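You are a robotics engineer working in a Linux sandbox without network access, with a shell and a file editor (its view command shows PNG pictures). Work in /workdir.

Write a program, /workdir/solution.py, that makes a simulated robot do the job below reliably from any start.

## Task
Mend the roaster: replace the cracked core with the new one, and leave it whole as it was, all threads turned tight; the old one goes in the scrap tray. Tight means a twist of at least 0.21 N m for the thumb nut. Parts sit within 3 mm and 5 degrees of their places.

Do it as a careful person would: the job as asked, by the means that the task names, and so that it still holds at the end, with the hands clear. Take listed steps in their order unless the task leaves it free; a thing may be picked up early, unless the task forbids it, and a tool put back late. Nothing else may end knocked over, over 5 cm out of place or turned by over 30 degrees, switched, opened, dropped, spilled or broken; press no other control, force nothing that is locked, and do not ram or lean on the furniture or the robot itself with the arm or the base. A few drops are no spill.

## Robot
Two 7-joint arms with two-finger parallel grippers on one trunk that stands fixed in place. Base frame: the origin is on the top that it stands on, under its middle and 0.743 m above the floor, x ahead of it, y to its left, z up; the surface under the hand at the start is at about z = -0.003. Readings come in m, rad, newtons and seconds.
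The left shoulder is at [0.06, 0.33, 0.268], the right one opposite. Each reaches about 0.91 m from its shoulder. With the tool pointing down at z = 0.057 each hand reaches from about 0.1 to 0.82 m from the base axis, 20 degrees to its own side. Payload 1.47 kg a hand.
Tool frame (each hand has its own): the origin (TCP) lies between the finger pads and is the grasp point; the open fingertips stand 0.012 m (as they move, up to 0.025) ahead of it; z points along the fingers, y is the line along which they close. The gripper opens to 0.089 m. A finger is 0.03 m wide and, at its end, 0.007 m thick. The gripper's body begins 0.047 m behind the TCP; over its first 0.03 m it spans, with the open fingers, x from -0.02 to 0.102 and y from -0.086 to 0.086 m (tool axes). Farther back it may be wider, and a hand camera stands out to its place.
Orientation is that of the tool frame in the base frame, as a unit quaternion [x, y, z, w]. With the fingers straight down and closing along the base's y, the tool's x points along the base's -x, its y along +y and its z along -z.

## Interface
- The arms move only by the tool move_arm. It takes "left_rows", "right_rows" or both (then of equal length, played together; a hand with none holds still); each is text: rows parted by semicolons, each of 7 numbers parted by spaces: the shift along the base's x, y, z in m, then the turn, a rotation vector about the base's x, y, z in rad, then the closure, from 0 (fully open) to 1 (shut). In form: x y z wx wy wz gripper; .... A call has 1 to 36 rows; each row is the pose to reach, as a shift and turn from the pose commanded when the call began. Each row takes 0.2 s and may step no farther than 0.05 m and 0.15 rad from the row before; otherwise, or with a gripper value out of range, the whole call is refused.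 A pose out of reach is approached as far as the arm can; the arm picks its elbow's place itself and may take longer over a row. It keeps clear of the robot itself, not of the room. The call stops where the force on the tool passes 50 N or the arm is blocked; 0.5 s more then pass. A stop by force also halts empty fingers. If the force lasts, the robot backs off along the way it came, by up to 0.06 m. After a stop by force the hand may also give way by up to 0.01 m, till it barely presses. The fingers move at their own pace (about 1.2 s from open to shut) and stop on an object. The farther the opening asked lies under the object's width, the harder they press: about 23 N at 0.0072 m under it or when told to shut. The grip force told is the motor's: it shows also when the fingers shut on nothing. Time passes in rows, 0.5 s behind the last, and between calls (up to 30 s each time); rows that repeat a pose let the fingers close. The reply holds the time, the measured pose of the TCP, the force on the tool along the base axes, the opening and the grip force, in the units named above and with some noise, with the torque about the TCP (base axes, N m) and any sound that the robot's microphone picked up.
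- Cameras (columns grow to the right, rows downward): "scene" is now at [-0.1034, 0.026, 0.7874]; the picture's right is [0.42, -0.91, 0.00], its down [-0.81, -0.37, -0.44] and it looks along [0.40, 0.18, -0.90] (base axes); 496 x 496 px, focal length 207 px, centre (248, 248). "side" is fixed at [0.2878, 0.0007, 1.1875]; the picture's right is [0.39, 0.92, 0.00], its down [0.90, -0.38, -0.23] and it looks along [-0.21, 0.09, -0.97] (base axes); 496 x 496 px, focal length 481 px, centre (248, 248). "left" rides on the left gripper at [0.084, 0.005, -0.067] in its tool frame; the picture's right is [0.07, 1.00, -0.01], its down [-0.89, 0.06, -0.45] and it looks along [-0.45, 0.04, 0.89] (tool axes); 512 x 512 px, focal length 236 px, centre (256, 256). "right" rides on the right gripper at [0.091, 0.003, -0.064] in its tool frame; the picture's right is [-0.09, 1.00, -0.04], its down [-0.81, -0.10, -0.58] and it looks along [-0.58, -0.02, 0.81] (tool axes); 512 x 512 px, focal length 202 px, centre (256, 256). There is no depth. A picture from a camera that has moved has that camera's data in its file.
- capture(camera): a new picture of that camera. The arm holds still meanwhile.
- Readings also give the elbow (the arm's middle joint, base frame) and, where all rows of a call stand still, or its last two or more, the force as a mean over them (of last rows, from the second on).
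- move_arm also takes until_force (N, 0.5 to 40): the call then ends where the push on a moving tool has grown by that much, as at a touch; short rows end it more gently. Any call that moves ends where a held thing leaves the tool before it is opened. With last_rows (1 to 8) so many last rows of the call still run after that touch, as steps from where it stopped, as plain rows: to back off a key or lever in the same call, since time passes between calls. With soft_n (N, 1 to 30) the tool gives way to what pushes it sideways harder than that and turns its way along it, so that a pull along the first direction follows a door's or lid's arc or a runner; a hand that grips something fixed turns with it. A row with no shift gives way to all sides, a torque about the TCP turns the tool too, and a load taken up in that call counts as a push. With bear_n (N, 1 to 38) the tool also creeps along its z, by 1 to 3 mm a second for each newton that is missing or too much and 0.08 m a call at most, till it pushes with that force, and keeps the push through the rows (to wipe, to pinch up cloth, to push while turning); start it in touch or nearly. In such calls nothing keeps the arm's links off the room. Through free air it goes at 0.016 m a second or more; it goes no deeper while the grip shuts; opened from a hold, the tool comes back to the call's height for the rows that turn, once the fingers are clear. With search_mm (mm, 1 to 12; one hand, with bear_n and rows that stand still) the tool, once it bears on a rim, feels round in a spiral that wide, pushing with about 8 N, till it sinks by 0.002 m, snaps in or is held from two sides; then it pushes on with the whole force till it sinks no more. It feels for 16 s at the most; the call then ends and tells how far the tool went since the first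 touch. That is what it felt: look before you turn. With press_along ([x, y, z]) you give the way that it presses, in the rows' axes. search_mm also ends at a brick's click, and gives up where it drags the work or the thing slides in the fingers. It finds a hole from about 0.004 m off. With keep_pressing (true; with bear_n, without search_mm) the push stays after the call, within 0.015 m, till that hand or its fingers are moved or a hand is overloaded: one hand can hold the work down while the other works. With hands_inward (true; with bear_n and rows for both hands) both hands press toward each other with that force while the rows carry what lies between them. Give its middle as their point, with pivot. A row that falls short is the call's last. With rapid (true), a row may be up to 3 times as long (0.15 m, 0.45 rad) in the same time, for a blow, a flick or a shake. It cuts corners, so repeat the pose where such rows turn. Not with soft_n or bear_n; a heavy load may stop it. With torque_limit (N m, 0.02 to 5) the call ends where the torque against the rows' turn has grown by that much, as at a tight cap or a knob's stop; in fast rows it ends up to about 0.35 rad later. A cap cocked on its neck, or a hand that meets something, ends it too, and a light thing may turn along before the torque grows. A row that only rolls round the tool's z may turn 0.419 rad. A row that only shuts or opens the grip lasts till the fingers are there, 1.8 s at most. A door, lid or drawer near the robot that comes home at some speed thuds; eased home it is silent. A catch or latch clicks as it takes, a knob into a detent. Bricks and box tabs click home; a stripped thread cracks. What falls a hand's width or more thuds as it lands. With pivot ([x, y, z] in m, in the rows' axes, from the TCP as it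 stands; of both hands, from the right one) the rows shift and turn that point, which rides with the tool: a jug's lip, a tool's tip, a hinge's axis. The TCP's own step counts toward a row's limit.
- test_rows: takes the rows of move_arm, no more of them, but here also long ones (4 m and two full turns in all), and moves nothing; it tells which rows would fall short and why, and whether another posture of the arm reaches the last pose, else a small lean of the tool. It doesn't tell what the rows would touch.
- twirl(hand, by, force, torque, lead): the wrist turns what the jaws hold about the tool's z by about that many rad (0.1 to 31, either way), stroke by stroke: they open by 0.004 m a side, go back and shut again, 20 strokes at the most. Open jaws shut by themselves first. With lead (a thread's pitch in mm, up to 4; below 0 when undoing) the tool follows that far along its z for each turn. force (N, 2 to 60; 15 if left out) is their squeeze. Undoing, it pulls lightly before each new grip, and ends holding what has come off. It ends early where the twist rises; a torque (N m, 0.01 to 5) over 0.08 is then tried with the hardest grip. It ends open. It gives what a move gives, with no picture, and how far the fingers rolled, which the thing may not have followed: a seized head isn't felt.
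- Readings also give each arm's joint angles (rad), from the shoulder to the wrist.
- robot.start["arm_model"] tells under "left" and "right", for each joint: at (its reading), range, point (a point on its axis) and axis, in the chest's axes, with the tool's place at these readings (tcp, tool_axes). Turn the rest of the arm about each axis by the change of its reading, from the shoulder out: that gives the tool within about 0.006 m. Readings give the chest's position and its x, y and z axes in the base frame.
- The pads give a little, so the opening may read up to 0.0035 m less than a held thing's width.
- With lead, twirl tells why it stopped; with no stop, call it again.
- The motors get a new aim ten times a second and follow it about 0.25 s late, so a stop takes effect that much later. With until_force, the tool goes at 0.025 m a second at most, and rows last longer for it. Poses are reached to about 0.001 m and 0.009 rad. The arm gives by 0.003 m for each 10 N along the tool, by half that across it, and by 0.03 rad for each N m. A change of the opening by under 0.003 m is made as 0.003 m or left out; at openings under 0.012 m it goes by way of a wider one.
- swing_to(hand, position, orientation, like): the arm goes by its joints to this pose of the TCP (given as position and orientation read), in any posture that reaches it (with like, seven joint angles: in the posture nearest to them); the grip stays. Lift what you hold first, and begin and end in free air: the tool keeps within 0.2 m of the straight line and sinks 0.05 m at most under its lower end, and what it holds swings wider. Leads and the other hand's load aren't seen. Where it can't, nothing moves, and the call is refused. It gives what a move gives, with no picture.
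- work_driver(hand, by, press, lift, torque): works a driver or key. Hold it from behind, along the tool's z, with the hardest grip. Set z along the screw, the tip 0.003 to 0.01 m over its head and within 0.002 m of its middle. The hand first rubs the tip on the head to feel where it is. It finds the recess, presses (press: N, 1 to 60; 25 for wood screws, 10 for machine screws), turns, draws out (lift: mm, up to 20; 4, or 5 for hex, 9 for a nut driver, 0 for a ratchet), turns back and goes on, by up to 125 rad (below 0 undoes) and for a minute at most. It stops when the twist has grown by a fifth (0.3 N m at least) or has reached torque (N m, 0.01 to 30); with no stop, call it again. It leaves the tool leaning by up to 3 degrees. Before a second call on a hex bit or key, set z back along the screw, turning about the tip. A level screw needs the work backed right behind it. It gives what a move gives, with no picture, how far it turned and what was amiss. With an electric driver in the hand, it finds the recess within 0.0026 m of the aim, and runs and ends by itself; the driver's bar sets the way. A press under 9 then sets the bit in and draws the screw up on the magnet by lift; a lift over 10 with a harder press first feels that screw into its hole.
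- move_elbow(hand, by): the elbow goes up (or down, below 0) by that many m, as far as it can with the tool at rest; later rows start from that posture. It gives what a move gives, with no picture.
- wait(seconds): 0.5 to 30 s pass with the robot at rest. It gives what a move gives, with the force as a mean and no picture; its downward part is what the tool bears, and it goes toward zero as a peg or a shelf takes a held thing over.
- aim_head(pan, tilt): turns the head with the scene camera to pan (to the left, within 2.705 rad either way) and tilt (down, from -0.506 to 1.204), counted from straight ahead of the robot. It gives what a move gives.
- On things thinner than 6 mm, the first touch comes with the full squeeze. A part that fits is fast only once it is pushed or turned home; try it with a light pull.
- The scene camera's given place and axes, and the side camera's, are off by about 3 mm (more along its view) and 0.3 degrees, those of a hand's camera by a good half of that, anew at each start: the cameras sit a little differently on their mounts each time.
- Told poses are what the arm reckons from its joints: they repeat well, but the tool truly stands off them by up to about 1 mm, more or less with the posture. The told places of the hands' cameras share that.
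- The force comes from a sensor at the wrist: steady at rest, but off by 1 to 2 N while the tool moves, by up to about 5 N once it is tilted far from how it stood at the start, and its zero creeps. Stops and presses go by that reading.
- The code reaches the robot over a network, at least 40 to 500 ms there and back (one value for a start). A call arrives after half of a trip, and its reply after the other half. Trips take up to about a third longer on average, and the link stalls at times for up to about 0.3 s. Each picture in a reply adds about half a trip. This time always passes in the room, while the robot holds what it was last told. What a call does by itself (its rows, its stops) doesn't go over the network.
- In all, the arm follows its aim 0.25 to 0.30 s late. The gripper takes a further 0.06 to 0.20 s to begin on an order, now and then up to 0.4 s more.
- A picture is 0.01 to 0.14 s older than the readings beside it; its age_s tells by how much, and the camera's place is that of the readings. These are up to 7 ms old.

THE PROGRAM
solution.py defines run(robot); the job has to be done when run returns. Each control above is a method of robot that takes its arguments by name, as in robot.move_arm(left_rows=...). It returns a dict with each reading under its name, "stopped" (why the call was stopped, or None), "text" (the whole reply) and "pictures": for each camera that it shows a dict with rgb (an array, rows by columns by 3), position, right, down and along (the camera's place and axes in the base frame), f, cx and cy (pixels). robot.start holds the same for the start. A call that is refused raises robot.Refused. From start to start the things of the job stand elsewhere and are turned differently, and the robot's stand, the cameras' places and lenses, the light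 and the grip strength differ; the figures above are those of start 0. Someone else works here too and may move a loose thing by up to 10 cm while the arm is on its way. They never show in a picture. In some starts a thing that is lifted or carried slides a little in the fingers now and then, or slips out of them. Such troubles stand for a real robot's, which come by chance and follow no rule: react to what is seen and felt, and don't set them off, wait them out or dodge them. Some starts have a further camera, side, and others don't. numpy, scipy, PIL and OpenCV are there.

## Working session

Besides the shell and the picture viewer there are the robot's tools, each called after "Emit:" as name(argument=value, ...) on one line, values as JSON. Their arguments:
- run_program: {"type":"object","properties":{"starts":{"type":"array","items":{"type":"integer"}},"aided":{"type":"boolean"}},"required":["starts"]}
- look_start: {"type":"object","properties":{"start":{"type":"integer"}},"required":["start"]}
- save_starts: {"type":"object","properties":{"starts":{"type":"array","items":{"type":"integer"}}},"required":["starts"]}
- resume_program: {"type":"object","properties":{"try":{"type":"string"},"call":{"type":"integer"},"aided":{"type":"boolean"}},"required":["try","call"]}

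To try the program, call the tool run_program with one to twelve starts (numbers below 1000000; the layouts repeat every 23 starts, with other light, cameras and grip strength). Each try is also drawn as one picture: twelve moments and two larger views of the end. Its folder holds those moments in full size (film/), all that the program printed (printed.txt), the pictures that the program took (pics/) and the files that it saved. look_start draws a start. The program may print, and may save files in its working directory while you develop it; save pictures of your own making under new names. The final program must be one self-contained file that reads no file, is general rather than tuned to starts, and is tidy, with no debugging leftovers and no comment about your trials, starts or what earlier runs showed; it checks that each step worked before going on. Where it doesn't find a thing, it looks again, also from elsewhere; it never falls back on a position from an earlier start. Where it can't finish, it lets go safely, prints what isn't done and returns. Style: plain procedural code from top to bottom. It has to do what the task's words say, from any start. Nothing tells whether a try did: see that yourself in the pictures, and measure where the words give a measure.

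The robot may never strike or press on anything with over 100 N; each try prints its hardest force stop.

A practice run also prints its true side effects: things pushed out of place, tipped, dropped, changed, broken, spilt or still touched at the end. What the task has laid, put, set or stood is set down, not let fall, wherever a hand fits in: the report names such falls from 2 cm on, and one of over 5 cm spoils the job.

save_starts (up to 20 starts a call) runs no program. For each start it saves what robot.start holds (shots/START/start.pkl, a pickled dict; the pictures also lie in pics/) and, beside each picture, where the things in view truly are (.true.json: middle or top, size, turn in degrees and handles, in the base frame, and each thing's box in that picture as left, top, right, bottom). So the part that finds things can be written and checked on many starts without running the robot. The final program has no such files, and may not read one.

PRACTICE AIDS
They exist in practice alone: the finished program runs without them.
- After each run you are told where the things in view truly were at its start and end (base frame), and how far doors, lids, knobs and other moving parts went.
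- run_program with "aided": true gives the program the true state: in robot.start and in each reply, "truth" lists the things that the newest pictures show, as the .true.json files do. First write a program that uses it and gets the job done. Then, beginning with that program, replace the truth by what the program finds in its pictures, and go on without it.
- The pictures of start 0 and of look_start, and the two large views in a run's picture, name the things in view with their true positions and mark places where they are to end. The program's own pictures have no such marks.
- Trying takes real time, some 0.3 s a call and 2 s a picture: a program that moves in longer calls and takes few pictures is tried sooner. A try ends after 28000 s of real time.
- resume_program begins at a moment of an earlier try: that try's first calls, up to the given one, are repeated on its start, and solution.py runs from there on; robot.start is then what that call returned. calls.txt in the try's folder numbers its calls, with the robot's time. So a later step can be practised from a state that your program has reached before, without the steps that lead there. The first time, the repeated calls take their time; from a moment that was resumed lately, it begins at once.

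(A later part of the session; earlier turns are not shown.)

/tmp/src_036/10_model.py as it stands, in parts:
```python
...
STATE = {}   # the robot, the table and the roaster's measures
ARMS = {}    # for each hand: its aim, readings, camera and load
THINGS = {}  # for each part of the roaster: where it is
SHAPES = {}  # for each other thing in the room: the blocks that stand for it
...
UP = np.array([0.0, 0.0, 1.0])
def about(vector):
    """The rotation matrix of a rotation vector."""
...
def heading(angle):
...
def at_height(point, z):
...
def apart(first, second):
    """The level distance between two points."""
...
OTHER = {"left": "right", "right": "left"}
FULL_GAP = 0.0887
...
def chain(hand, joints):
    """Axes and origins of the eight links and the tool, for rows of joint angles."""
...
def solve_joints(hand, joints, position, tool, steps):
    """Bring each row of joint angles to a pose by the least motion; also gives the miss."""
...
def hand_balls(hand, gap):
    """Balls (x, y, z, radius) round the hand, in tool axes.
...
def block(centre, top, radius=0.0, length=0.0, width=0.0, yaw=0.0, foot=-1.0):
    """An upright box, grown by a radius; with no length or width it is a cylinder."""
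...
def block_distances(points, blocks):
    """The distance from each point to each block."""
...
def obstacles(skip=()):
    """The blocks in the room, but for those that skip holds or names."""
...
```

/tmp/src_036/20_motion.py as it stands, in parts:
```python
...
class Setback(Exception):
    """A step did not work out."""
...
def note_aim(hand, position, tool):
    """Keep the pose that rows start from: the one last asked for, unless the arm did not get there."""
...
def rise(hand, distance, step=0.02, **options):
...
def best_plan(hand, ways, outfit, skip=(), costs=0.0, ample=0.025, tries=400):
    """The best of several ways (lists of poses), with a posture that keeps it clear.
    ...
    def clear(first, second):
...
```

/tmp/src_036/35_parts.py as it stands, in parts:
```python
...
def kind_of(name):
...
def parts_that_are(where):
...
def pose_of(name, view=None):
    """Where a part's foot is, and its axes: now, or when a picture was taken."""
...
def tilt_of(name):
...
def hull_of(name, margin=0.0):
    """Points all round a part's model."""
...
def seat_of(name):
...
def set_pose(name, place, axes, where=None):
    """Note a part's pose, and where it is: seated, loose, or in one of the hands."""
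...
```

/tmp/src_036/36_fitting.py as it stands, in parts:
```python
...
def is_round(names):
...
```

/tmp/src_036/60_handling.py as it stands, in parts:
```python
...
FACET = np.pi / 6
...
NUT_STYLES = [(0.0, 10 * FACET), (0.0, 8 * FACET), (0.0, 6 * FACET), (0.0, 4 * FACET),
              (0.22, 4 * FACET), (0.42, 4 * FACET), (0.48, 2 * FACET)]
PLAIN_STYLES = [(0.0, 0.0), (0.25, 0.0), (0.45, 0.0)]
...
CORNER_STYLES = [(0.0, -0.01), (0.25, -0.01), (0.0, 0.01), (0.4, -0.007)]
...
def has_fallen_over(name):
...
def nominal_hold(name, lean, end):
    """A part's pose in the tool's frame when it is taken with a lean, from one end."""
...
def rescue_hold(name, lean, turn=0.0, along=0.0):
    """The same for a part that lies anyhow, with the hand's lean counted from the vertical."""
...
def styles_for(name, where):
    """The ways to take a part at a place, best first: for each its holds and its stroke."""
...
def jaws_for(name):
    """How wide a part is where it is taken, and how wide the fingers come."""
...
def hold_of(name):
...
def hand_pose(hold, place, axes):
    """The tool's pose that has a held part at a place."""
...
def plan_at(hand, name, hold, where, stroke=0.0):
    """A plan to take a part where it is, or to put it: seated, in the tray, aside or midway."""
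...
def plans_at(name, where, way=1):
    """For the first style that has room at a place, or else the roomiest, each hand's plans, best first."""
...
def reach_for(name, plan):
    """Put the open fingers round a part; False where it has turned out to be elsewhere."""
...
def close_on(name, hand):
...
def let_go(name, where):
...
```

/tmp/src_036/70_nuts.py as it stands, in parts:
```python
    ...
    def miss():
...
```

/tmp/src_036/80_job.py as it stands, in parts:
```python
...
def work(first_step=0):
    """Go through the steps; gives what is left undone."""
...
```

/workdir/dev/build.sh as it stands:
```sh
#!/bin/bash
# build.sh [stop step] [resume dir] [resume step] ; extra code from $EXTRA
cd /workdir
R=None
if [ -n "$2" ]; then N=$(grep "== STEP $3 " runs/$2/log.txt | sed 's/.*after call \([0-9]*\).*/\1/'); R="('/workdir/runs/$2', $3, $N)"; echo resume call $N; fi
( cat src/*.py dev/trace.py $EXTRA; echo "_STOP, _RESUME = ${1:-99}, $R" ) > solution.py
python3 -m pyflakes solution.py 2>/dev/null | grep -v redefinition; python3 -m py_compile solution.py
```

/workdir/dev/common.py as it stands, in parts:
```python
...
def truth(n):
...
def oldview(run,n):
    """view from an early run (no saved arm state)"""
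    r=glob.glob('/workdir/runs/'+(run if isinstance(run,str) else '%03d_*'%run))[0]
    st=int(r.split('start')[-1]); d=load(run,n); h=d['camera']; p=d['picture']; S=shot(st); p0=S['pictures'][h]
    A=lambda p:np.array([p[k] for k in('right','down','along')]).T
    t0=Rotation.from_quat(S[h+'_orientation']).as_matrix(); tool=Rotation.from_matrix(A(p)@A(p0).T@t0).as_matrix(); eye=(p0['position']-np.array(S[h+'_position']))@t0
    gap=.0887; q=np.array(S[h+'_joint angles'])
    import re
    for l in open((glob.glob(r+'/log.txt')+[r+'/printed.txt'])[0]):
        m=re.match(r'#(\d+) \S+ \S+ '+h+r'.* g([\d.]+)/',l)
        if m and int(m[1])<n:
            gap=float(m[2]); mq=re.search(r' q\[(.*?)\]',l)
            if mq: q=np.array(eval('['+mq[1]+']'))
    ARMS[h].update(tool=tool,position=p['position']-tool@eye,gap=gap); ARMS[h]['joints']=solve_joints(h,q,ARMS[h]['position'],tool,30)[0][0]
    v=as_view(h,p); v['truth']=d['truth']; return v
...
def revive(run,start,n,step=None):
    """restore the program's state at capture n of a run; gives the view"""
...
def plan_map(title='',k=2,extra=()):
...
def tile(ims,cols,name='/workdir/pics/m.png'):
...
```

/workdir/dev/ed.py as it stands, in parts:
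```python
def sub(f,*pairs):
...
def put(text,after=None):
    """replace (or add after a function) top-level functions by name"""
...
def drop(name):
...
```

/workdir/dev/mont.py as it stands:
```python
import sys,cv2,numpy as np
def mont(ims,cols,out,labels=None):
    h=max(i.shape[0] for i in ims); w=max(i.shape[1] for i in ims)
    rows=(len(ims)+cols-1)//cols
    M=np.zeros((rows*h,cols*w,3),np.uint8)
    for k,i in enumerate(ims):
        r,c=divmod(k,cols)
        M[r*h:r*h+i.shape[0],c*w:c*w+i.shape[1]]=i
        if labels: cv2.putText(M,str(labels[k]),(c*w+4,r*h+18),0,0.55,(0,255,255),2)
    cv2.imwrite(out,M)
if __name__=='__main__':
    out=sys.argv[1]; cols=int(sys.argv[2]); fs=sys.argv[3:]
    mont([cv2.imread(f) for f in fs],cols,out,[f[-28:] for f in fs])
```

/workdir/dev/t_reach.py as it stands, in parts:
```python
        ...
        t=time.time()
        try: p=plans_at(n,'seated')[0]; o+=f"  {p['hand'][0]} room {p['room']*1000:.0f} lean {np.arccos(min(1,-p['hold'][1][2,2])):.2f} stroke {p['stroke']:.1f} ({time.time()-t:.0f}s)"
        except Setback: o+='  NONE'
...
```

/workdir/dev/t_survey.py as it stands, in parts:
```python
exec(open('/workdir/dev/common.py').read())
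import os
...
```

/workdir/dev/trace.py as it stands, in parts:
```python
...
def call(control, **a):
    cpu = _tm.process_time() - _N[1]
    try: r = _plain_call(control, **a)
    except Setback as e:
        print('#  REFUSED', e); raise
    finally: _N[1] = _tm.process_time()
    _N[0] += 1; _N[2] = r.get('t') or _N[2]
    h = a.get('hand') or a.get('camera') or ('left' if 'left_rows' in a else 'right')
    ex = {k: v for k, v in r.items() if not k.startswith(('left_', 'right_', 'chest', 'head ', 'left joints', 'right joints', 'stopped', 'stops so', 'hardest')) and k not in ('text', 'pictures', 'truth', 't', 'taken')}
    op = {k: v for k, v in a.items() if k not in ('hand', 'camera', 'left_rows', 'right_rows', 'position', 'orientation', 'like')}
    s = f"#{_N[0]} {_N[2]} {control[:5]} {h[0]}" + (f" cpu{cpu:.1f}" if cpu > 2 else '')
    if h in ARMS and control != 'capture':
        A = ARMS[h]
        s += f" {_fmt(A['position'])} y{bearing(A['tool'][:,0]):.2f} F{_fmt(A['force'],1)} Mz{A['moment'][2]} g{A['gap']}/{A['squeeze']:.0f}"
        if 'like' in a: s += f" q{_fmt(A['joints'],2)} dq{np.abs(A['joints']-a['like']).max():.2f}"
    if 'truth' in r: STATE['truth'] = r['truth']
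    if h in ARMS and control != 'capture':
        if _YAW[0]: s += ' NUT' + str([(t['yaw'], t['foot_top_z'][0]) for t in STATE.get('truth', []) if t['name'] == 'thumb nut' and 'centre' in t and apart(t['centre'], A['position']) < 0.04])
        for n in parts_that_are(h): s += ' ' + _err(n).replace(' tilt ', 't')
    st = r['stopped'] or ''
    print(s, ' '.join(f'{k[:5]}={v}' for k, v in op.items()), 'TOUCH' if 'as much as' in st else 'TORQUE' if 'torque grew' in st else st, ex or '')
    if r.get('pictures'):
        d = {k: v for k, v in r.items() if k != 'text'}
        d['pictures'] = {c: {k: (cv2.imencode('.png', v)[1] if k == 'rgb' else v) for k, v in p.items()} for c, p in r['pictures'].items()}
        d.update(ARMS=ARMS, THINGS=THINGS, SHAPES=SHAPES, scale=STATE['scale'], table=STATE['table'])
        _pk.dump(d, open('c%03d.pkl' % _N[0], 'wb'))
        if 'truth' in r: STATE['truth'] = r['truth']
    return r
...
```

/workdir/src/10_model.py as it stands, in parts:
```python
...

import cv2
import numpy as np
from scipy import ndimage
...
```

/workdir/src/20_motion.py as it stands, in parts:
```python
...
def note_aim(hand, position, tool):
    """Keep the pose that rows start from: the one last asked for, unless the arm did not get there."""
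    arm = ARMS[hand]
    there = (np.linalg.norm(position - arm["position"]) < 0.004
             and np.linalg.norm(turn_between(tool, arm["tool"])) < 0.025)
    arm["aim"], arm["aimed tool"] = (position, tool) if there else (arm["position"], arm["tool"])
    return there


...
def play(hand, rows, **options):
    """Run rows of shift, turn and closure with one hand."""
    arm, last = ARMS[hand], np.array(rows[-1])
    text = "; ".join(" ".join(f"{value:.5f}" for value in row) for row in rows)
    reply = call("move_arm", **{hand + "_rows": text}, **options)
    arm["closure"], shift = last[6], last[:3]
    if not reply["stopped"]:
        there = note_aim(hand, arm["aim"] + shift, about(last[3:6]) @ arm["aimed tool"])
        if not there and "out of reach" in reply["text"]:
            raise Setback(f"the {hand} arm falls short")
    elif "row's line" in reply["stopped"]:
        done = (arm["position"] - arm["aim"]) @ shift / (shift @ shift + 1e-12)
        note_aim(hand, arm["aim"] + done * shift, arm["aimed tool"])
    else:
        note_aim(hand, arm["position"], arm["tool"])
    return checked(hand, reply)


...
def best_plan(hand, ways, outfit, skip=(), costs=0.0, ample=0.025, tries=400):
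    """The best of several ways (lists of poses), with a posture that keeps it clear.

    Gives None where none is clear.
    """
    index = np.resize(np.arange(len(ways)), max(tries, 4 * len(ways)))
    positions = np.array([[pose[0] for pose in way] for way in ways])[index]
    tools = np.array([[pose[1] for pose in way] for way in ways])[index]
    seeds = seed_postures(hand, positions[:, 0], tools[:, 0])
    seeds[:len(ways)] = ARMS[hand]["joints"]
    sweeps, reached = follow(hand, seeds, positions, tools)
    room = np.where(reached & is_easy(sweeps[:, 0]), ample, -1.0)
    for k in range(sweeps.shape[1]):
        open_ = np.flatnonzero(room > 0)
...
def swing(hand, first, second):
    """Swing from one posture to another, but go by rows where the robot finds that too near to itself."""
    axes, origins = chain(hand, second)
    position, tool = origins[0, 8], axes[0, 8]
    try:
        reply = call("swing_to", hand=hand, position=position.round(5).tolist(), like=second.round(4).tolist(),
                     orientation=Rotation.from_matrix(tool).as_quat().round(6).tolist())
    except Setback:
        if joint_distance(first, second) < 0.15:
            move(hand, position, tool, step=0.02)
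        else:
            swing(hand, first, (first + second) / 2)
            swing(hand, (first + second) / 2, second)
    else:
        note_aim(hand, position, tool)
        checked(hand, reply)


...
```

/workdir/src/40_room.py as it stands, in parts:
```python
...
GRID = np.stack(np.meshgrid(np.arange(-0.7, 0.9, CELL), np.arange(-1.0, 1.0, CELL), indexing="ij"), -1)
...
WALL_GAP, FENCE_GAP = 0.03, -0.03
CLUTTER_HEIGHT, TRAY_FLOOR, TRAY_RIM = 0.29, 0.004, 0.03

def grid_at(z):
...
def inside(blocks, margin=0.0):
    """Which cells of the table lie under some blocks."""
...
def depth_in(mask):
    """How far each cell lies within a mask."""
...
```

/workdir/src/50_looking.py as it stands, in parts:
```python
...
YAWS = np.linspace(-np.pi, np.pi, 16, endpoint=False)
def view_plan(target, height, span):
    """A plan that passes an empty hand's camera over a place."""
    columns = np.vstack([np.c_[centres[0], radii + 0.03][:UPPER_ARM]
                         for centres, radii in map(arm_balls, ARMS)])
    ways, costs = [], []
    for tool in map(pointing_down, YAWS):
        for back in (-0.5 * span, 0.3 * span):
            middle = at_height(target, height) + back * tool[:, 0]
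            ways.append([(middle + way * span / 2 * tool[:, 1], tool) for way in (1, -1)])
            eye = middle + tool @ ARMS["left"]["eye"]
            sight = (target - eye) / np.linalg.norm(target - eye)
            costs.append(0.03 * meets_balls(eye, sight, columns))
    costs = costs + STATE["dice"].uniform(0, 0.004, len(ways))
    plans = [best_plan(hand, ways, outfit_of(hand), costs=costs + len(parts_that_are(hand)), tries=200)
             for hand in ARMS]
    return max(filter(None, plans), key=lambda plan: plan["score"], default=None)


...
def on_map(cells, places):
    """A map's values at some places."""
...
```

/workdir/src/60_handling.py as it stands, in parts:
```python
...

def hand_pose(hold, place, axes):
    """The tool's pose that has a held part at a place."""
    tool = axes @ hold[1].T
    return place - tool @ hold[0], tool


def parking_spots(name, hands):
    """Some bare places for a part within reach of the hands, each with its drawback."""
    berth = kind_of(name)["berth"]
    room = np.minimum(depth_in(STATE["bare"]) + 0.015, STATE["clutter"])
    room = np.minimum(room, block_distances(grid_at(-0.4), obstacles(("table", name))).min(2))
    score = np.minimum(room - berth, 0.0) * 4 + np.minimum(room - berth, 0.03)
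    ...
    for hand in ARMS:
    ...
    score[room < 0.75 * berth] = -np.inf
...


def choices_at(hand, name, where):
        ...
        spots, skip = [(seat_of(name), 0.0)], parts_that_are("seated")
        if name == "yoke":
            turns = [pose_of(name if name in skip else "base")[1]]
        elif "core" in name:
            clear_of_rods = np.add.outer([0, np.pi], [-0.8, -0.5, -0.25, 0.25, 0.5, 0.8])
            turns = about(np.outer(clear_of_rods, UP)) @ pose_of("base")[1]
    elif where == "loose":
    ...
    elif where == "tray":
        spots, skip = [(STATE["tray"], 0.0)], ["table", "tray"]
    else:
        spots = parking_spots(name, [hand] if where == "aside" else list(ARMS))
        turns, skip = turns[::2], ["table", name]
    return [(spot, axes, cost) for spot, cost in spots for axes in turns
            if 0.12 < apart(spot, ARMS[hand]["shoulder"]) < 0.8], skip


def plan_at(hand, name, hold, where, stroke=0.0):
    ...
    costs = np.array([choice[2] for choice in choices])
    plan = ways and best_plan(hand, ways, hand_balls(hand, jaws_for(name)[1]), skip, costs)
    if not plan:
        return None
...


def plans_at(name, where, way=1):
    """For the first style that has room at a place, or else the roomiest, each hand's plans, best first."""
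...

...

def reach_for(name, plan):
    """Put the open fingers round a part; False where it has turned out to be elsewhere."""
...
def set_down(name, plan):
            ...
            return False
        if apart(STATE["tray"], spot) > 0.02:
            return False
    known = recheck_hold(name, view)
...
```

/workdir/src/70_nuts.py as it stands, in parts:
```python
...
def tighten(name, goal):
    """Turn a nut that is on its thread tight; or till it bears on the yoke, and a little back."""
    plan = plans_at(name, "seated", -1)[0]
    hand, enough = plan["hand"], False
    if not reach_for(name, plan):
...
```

```bash
cd /workdir && cat > dev/dry.py <<'EOF'
"""dry run of the planning: dry.py [-s seed] [-m move] [-v] run:start ..."""
import os; os.environ['OMP_NUM_THREADS']=os.environ['OPENBLAS_NUM_THREADS']='1'
exec(open('/workdir/dev/common.py').read()); cv2.setNumThreads(1)
import argparse, builtins, traceback
ap=argparse.ArgumentParser(); ap.add_argument('-s',type=int,default=0); ap.add_argument('-m',type=float,default=0); ap.add_argument('-v',action='store_true'); ap.add_argument('-k',type=int,default=0); ap.add_argument('cases',nargs='*'); A=ap.parse_args()
ALL=sorted([(36,s) for s in (0,4,8,9)]+[(int(d[-11:-8]),int(d[-2:])) for d in glob.glob('/workdir/runs/03[78]_*')],key=lambda c:c[1]%23)
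OUT=[]
def print(*a): OUT.append('!'+' '.join(map(str,a)).replace('Setback: ','').replace('the ','')[:60])
def put_arm(h,q):
    ax,o=chain(h,q); ARMS[h].update(joints=np.array(q),position=o[0,8],tool=ax[0,8])
def call(control,**a):
    if control=='swing_to':
        h=a['hand']; put_arm(h,a['like']); return dict(stopped=None,text='')
    h='left' if 'left_rows' in a else 'right'; arm=ARMS[h]; q=arm['joints']
    for r in a[h+'_rows'].split(';'):
        r=np.array(r.split(),float); q,miss=solve_joints(h,q,arm['aim']+r[:3],about(r[3:6])@arm['aimed tool'],4)
    put_arm(h,q[0]); arm['gap'],arm['squeeze']=(arm['width'],25) if r[6]>.99 else ((1-r[6])*FULL_GAP,0)
    return dict(stopped=None,text='out of reach'*bool(miss[0]>.003))
def lower(hand,d,step=0):
    for n in parts_that_are(hand):
        floor=seat_of(n)[2] if apart(pose_of(n)[0],seat_of(n))<.02 else STATE['table']
        if pose_of(n)[0][2]-d<floor: rise(hand,floor-pose_of(n)[0][2]); return True
    rise(hand,-d); return False
yes=lambda *a,**k:True
look=recheck_roaster=recheck_neighbours=recheck_hold=spot_tray=find=unscrew=run_down=sits_right=yes; fit=lambda *a,**k:.8
def recheck_part(name,views):
    if THINGS[name]['where']=='loose' and len(views)==1 and sys._getframe(1).f_code.co_name=='reach_for' and name not in MOVED and DICE.random()<A.m:
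        MOVED.add(name); p,ax=pose_of(name); r=np.hypot(*hull_of(name)[:,:2].T).max()*STATE['scale']
        for _ in range(50):
            n=p+heading(DICE.uniform(0,7))*DICE.uniform(.04,.1)
            if block_distances(n+UP*.003,obstacles(('table',name))).min()>r+.01 and on_map(STATE['clutter'],n[None])[0]>r and on_map(depth_in(inside(SHAPES['table'],-.3)),n[None])[0]>r:
                set_pose(name,n,ax); OUT.append(f'moved{n[:2].round(2)}'); return False
    return True
def tighten(name,goal):
    plan=plans_at(name,'seated',-1)[0]; reach_for(name,plan); close_on(name,plan['hand']); set_pose(name,*pose_of(name),plan['hand']); let_go(name,'seated'); return True
_tr=travel
def travel(plan):
    if 'hold' in plan:
        lean=np.arccos(min(1,-plan['hold'][1][2,2]))
        if A.v or plan['room']<.008 or lean>.05 or plan['where']=='midway':
            OUT.append(f"{plan['hand'][0]}.{plan['where'][:3]}{plan['room']*1000:.0f}"+(f"/{lean:.2f}" if lean>.05 else '')+(str(plan['spot'][:2].round(2)) if A.v else ''))
    return _tr(plan)
_ds=do_step
def do_step(k):
    OUT.append(f'[{k}]'); r=_ds(k)
    if OUT[-1]==f'[{k}]': OUT.pop()
    if k==5 or not r: MAP[:]=[plan_map(CASE[1])]
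    if not r: pickle.dump(dict(STATE={k:v for k,v in STATE.items() if k not in('robot','mapped')},ARMS=ARMS,THINGS=THINGS,SHAPES=SHAPES),open(f'/tmp/dry_{CASE[1]}.pkl','wb'))
    return r
def one(c):
    global CASE,MOVED,DICE,MAP; CASE,MOVED,DICE,MAP=c,set(),np.random.default_rng(A.s*100+c[1]),[]
    OUT.clear(); revive(*c,0,A.k); STATE['dice']=np.random.default_rng(A.s); t=time.time()
    for h in ARMS: put_arm(h,ARMS[h]['joints']); note_aim(h,ARMS[h]['position'],ARMS[h]['tool'])
    try: undone=work(A.k)
    except Exception: undone=['CRASH']; OUT.append(traceback.format_exc()[-600:])
    o=[x for i,x in enumerate(OUT) if x not in OUT[max(i-2,0):i] or A.v]
    builtins.print(c[1],'FAIL' if undone else 'ok',f'{time.time()-t:.0f}s',' '.join(o)[:3000 if A.v else 700],flush=True); return MAP[0] if MAP else plan_map()
import multiprocessing as mp
cases=[tuple(map(int,c.split(':'))) if ':' in c else next(a for a in ALL if a[1]%23==int(c)%23) for c in A.cases] or ALL
with mp.Pool(2) as P: ims=P.map(one,cases,1)
tile([cv2.resize(i,None,fx=.55,fy=.55,interpolation=cv2.INTER_AREA) for i in ims] if len(ims)>6 else ims,5 if len(ims)>6 else 2)
EOF
cat > /tmp/a.py <<'EOF'
exec(open('/workdir/dev/common.py').read())
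ALL=sorted([(36,s) for s in (0,4,8,9)]+[(int(d[-11:-8]),int(d[-2:])) for d in glob.glob('/workdir/runs/03[78]_*')],key=lambda c:c[1]%23)
ims=[]
for c in ALL:
    revive(*c,0,0); ims.append(cv2.resize(plan_map(c[1]),None,fx=.55,fy=.55,interpolation=cv2.INTER_AREA))
    T=truth(c[1])['scrap tray']; print(c[1],(np.array(SHAPES['tray'][0][3:5])*2).round(3),T.get('size'),round(apart(STATE['tray'],T.get('centre',T.get('top'))),3),end=' | ')
tile(ims,5)
EOF
python3 /tmp/a.py; time python3 dev/dry.py 2 8
```

```text
0 [0.131 0.15 ] [0.146, 0.148] 0.011 | 24 [0.175 0.102] [0.148, 0.15] 0.016 | 25 [0.122 0.127] [0.139, 0.16] 0.027 | 26 [0.159 0.155] [0.158, 0.162, 0.028] 0.001 | 8 FAIL 6s [4] !there is no place to put jacket.
25 ok 23s Traceback (most recent call last):
  File "/tmp/a.py", line 6, in <module>
    T=truth(c[1])['scrap tray']; print(c[1],(np.array(SHAPES['tray'][0][3:5])*2).round(3),T.get('size'),round(apart(STATE['tray'],T.get('centre',T.get('top'))),3),end=' | ')
      ~~~~~~~~~~~^^^^^^^^^^^^^^
KeyError: 'scrap tray'

real	0m23.954s
user	0m28.736s
sys	0m1.139s
```

View /workdir/pics/m.png

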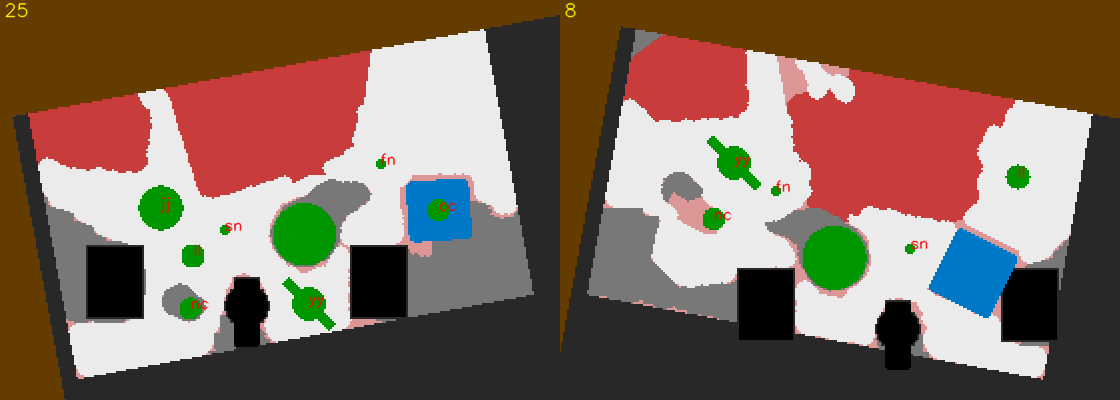

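```bash
cd /workdir && cat > /tmp/e.py <<'EOF'
exec(open('/workdir/dev/ed.py').read())
put('''def load_balls(name, hold):
    """Balls round a part in tool axes, given its pose in the tool's frame."""
    load = STATE["scale"] * np.array(kind_of(name)["balls"])
    return np.c_[hold[0] + load[:, :3] @ hold[1].T, load[:, 3]]


def outfit_of(hand):
    return np.vstack([hand_balls(hand, ARMS[hand]["gap"])]
                     + [load_balls(name, hold_of(name)) for name in parts_that_are(hand)])''','arm_balls')
drop('parking_spots')
put('''def parking_scores(name, hands, taken):
    """How well each cell suits a part: bare, clear of some blocks and within reach of the hands."""
    berth = kind_of(name)["berth"]
    room = np.minimum(depth_in(STATE["bare"]) + 0.015, STATE["clutter"])
    room = np.minimum(room, block_distances(grid_at(-0.4), taken).min(2))
    score = np.minimum(room - berth, 0.0) * 3 + np.minimum(room - berth, 0.03)
    score -= 0.1 * np.abs(apart(GRID.T, pose_of("base")[0]).T - 0.15 - berth)
    score -= 0.5 * np.maximum(0.16 - depth_in(inside(SHAPES["table"], -0.3)), 0)
    for hand in ARMS:
        reach = apart(GRID.T, ARMS[hand]["shoulder"]).T
        score -= np.maximum(0.18 - reach, 0) + (hand in hands) * np.maximum(np.abs(reach - 0.43) - 0.18, 0)
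    return np.where(room < 0.6 * berth, -np.inf, score)


def parking_spots(name, hands):
    """Some places for a part, each with its drawback; they leave room for the larger parts still to come."""
    taken, seated = obstacles(("table", name)), parts_that_are("seated")
    for later in ("jacket", "yoke"):
        if later in seated and "new core" not in seated and kind_of(later)["berth"] > kind_of(name)["berth"]:
            score = np.max([parking_scores(later, [hand], taken) for hand in ARMS], axis=0)
            taken.append(block(GRID.reshape(-1, 2)[score.argmax()], 0.0, 0.065))
    score, spots = parking_scores(name, hands, taken), []
    while len(spots) < 8 and score.max() > -np.inf:
        cell = np.unravel_index(score.argmax(), score.shape)
        spots.append((at_height(GRID[cell], STATE["table"]), -0.3 * score[cell]))
        score[apart(GRID.T, GRID[cell]).T < 0.07] = -np.inf
    return spots


def tray_spots():
    """The middle of the tray and places toward its sides, each with its drawback."""
    _, _, yaw, *half_size = SHAPES["tray"][0][:5]
    spare = np.clip(np.subtract(half_size, TRAY_MARGIN), 0.0, 0.035)
    shifts = [about(UP * yaw) @ [*spare * [x, y], 0.0] for x in (0, 1, -1) for y in (0, 1, -1)]
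    return [(STATE["tray"] + shift, 0.3 * np.linalg.norm(shift)) for shift in shifts]''','hand_pose')
sub('40','CLUTTER_HEIGHT, TRAY_FLOOR, TRAY_RIM = 0.29, 0.004, 0.03','CLUTTER_HEIGHT = 0.29\nTRAY_FLOOR, TRAY_RIM = 0.004, 0.03\nTRAY_MARGIN = 0.047  # from the outside of its wall to the axis of a core in it')
sub('60','spots, skip = [(STATE["tray"], 0.0)], ["table", "tray"]','spots, skip = tray_spots(), ["table", "tray"]',
'''        if apart(STATE["tray"], spot) > 0.02:
''','''        if apart(STATE["tray"], spot) > 0.02 and not on_map(inside(SHAPES["tray"], -0.006 - TRAY_MARGIN), spot[None]):
''',
'''    plan = ways and best_plan(hand, ways, hand_balls(hand, jaws_for(name)[1]), skip, costs)
''','''    outfit = hand_balls(hand, jaws_for(name)[1])
    if where in ("aside", "midway") and name == "yoke":
        outfit = np.vstack([outfit, load_balls(name, hold)])
    plan = ways and best_plan(hand, ways, outfit, skip, costs)
''',
'''        spots = parking_spots(name, [hand] if where == "aside" else list(ARMS))
        turns, skip = turns[::2], ["table", name]
''','''        spots = parking_spots(name, [hand] if where == "aside" else list(ARMS))
        turns, skip = turns[::2], ["table", name]
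        if where == "midway":
            spots = [(spot, cost + 0.05 * (not is_handy(OTHER[hand], name, spot))) for spot, cost in spots]
''')
put('''def is_handy(hand, name, spot):
    """Whether a hand could take a part from a place on the table."""
    hold = nominal_hold(name, 0.0, 0.0)
    ways = [[hand_pose(hold, spot, axes)] for axes in about(np.outer(YAWS, UP))]
    return bool(best_plan(hand, ways, hand_balls(hand, kind_of(name)["opening"]), ["table", name], tries=100))''','tray_spots')
put('''def styles_for(name, places):
    """The ways to hold a part at some places, best first: for each its holds and its stroke."""
    ends = [0.0] if is_round([name]) and tilt_of(name) < 0.1 else [0.0, np.pi]
    if has_fallen_over(name):
        styles = [([rescue_hold(name, lean)], 0.0) for lean in (0.42, 0.22, 0.0, -0.3)]
    else:
        styles = [([nominal_hold(name, lean, end) for end in ends], stroke)
                  for lean, stroke in (NUT_STYLES if "nut" in name and "seated" in places else PLAIN_STYLES)]
    if "nut" in name and places == ["loose"]:
        styles += [([rescue_hold(name, lean, turn, along) for turn in YAWS[::2]], 0.0)
                   for lean, along in CORNER_STYLES]
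    return styles


def choose_grip(name, goal):
    """A plan to take a part so that it can go to its goal, or else midway between the arms."""
    here = THINGS[name]["where"]
    plan = tilt_of(name) < 0.1 and choose_hold(name, [here, goal], -1 if goal == "seated" else 1)
    if plan:
        return plan, goal
    plan = choose_hold(name, [here])
    if not plan:
        raise Setback(f"no hand can get at the {name}")
    return plan, "midway"''')
sub('60','def plans_at(','def choose_hold(')
put('''def choose_hold(name, places, way=1):
    """A plan for the first of some places, with a hand and a hold that serve at all of them, or None.

    It is in the first style that has room, or else in the roomiest.
    """
    options = []
    for rank, (holds, stroke) in enumerate(styles_for(name, places)):
        for hand, hold in product(ARMS, holds):
            plans = list(takewhile(bool, (plan_at(hand, name, hold, where, way * stroke) for where in places)))
            if len(plans) == len(places):
                ease = min(min(plan["room"], 0.008) - 0.006 * plan["failures"] for plan in plans)
                merit = ease - 0.0004 * rank + 0.03 * sum(plan["score"] for plan in plans)
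                options.append((merit, ease, plans[0]))
        if any(ease >= 0.008 for _, ease, _ in options):
            break
    return max(options, key=lambda option: option[0])[2] if options else None''')
sub('70','''    plan = plans_at(name, "seated", -1)[0]
''','''    plan = choose_hold(name, ["seated"], -1)
    if not plan:
        raise Setback(f"no hand can get at the {name}")
''')
sub('10','import cv2\n','from itertools import product, takewhile\n\nimport cv2\n')
sub('/workdir/dev/dry.py',"plans_at(name,'seated',-1)[0]","choose_hold(name,['seated'],-1)")
EOF
python3 /tmp/e.py; dev/build.sh; grep -n "plans_at" src/*.py dev/x_*.py; time timeout 570 python3 dev/dry.py
```

```text
0 ok 18s 
25 ok 18s 
24 ok 37s [0] r.sea8/0.48 !right arm finds no clear route to first nut. r.asi25/0.48 [1] r.sea8 [5] l.sea23/0.25 l.tra25/0.25 [6] l.loo20/0.45 l.sea19/0.45 [10] r.loo25/0.48 r.sea8/0.48 [13] r.sea1/0.48 !right arm finds no clear route to first nut. [15]
26 ok 14s 
4 ok 16s [6] r.loo20/0.25 r.sea25/0.25
29 FAIL 9s [5] !cracked core did not come down where it should.
28 ok 21s [0] r.sea13/0.22 r.asi25/0.22 [10] r.loo25/0.22 r.sea13/0.22 [13] r.sea12/0.22 [15]
30 ok 17s 
8 ok 15s 
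9 ok 19s 
33 ok 14s 
35 ok 14s 
34 ok 18s 
36 ok 22s [1] r.sea11/0.42 r.asi25/0.42 [11] r.loo25/0.42 r.sea11/0.42 [12] [14]
37 ok 22s [6] !right arm finds no clear route to new core.
39 ok 14s 
38 ok 17s 
41 ok 16s 
40 ok 22s [1] l.sea8/0.48 l.asi25/0.48 [5] r.sea25/0.25 r.tra25/0.25 [6] r.loo25/0.25 r.sea25/0.25 [11] l.loo25/0.48 l.sea8/0.48 [12] l.sea3/0.48 [14] l.sea6/0.48
43 ok 14s [6] l.loo22/0.25 l.sea25/0.25
42 ok 35s [4] !right arm finds no clear route with jacket. [6] !right arm finds no clear route to new core.
44 FAIL 22s [1] l.sea5/0.48 l.asi25/0.48 [6] r.loo10/0.25 r.sea25/0.25 [11] l.mid25 l.loo25/0.48 l.sea5/0.48 [12]        ~~~~~~~^^^^^^^^^^^^
  File "/workdir/src/80_job.py", line 41, in advance
    return tighten(name, goal)
  File "/workdir/dev/dry.py", line 35, in tighten
    plan=choose_hold(name,['seated'],-1); reach_for(name,plan); close_on(name,plan['hand']); set_pose(name,*pose_of(name),plan['hand']); let_go(name,'seated'); return True
                                          ~~~~~~~~~^^^^^^^^^^^
  File "/workdir/src/60_handling.py", line 209, in reach_for
    hand, kind, views = plan["hand"], kind_of(name), []
                        ~~~~^^^^^^^^
TypeError: 'NoneType' object is not subscriptabl
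45 ok 14s 
real	3m40.840s
user	6m51.782s
sys	0m14.948s
```

View /workdir/pics/m.png

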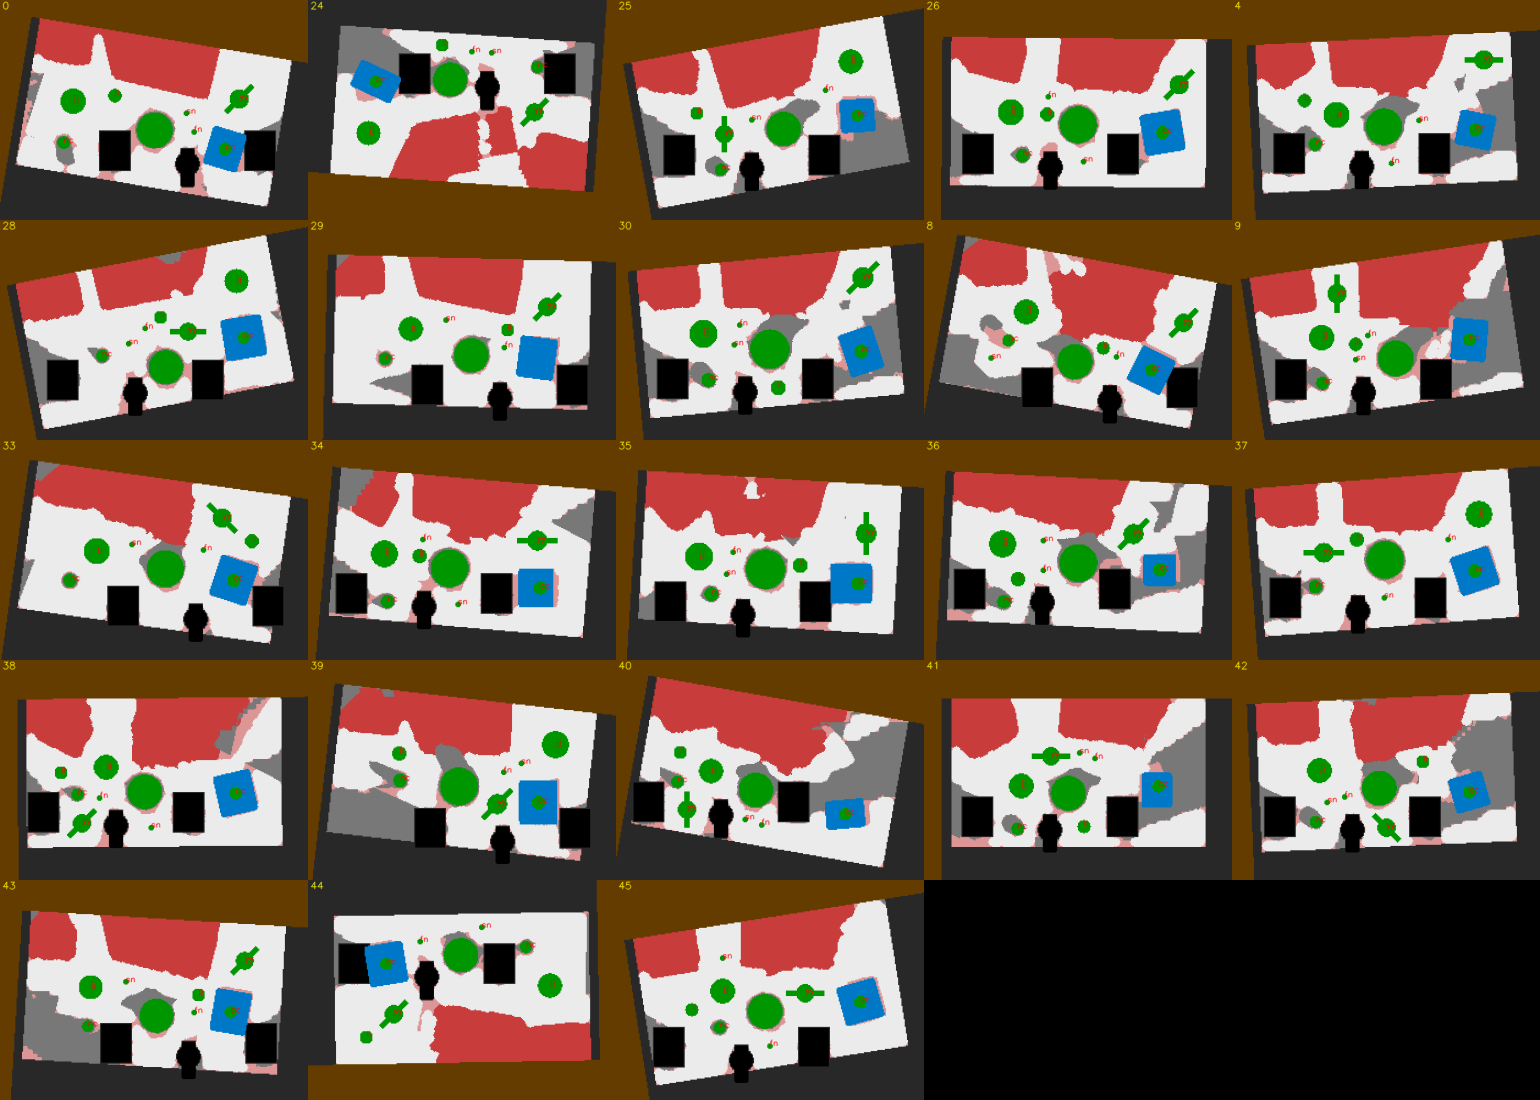

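```bash
cd /workdir && cat > /tmp/a.py <<'EOF'
exec(open('/workdir/dev/common.py').read())
Y0=YAWS; bp=best_plan
for c,n in (((38,24),'first nut'),((38,24),'second nut'),((37,40),'second nut'),((38,44),'second nut')):
    revive(*c,0,0); print(c,n,pose_of(n)[0])
    for N,tr in ((16,400),(64,2500)):
        YAWS=np.linspace(-np.pi,np.pi,N,endpoint=False); best_plan=lambda *a,**k:bp(*a,**k,tries=tr); t=time.time(); o=[]
        for lean,st in [(0,4),(0,2),(.22,4),(.22,2),(.42,4),(.42,2),(.48,3),(.48,2),(.48,1),(.55,2),(-.25,2)]:
            ps=[plan_at(h,n,nominal_hold(n,lean,0),'seated',st*FACET) for h in ARMS]
            o.append(f'{lean}/{st}:'+','.join(f"{p['room']*1000:.0f}" if p else '-' for p in ps))
        print('  ',N,*o,f'{time.time()-t:.0f}s')
EOF
python3 /tmp/a.py
```

```text
(38, 24) first nut [0.0352 0.2385 0.1543]
   16 0/4:-,- 0/2:-,- 0.22/4:-,- 0.22/2:-,- 0.42/4:-,- 0.42/2:-,3 0.48/3:-,- 0.48/2:-,8 0.48/1:-,8 0.55/2:-,8 -0.25/2:-,- 1s
   64 0/4:-,- 0/2:-,- 0.22/4:-,- 0.22/2:-,- 0.42/4:-,- 0.42/2:-,3 0.48/3:-,- 0.48/2:-,8 0.48/1:-,11 0.55/2:-,8 -0.25/2:-,- 4s
(38, 24) second nut [0.0317 0.0999 0.1543]
   16 0/4:6,19 0/2:25,25 0.22/4:6,22 0.22/2:22,25 0.42/4:2,15 0.42/2:18,25 0.48/3:4,20 0.48/2:15,25 0.48/1:23,25 0.55/2:11,23 -0.25/2:6,6 3s
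   64 0/4:7,21 0/2:25,25 0.22/4:11,22 0.22/2:25,25 0.42/4:3,16 0.42/2:17,25 0.48/3:6,20 0.48/2:17,25 0.48/1:25,25 0.55/2:15,23 -0.25/2:9,8 14s
(37, 40) second nut [ 0.0956 -0.2258  0.1552]
   16 0/4:-,- 0/2:-,- 0.22/4:-,- 0.22/2:-,- 0.42/4:-,- 0.42/2:7,- 0.48/3:-,- 0.48/2:8,- 0.48/1:18,- 0.55/2:8,- -0.25/2:-,- 1s
   64 0/4:-,- 0/2:-,- 0.22/4:-,- 0.22/2:-,- 0.42/4:-,- 0.42/2:7,- 0.48/3:-,- 0.48/2:11,- 0.48/1:19,- 0.55/2:9,- -0.25/2:-,- 5s
(38, 44) second nut [ 0.0913 -0.2254  0.1607]
   16 0/4:-,- 0/2:-,- 0.22/4:-,- 0.22/2:1,- 0.42/4:-,- 0.42/2:4,- 0.48/3:-,- 0.48/2:5,- 0.48/1:21,- 0.55/2:5,- -0.25/2:-,- 1s
   64 0/4:-,- 0/2:-,- 0.22/4:-,- 0.22/2:1,- 0.42/4:-,- 0.42/2:12,- 0.48/3:-,- 0.48/2:8,- 0.48/1:21,- 0.55/2:13,- -0.25/2:-,- 5s
```

```bash
cd /workdir && cat > /tmp/e.py <<'EOF'
exec(open('/workdir/dev/ed.py').read())
sub('60','''        if name == "yoke":
            turns = [pose_of(name if name in skip else "base")[1]]
''','''        if name == "yoke":
            turns = [pose_of(name if name in skip else "base")[1]]
        elif "nut" in name:
            turns = about(np.outer(np.linspace(-np.pi, np.pi, 48, endpoint=False), UP))
''')
sub('20','max(tries, 4 * len(ways))','tries')
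sub('60','best_plan(hand, ways, outfit, skip, costs)','best_plan(hand, ways, outfit, skip, costs, tries=min(400 + 8 * len(ways), 800))')
sub('/workdir/dev/dry.py',"plan=choose_hold(name,['seated'],-1); ","plan=choose_hold(name,['seated'],-1)\n    if not plan: raise Setback('no hand')\n    ","t=time.time()\n","t=time.time(); STATE['tray'][2]=STATE['table']+TRAY_FLOOR\n")
EOF
python3 /tmp/e.py; dev/build.sh; time timeout 575 python3 dev/dry.py -s 1 -m 0.6 | grep '!\|FAIL\|mid' | sed 's/moved\[[^]]*\] \[/[/g; s/\(\[[0-9]*\] \)\+\[/[/g' | cut -c1-420
```

```text
24 ok 50s [0] r.sea5/0.48 !right arm finds no clear route to first nut. r.sea8/0.48 r.asi25/0.48 [1] r.sea8 [5] l.sea25/0.25 l.tra25/0.25 [6] l.loo20/0.45 l.sea19/0.45 [10] r.loo25/0.48 r.sea8/0.48 [11] r.sea8 [13] r.sea8/0.48 [14] r.sea8 [15] r.sea8/0.48
9 ok 27s [8] !left arm finds no clear route to yoke. [10] moved[0.22 0.03]
35 ok 28s [9] moved[ 0.29 -0.22] l.loo7/0.45 l.sea25/0.45 [10] moved[ 0.31 -0.02] l.loo4 l.mid25 [11] moved[0.18 0.15]
real	5m0.106s
user	9m21.722s
sys	0m16.262s
```

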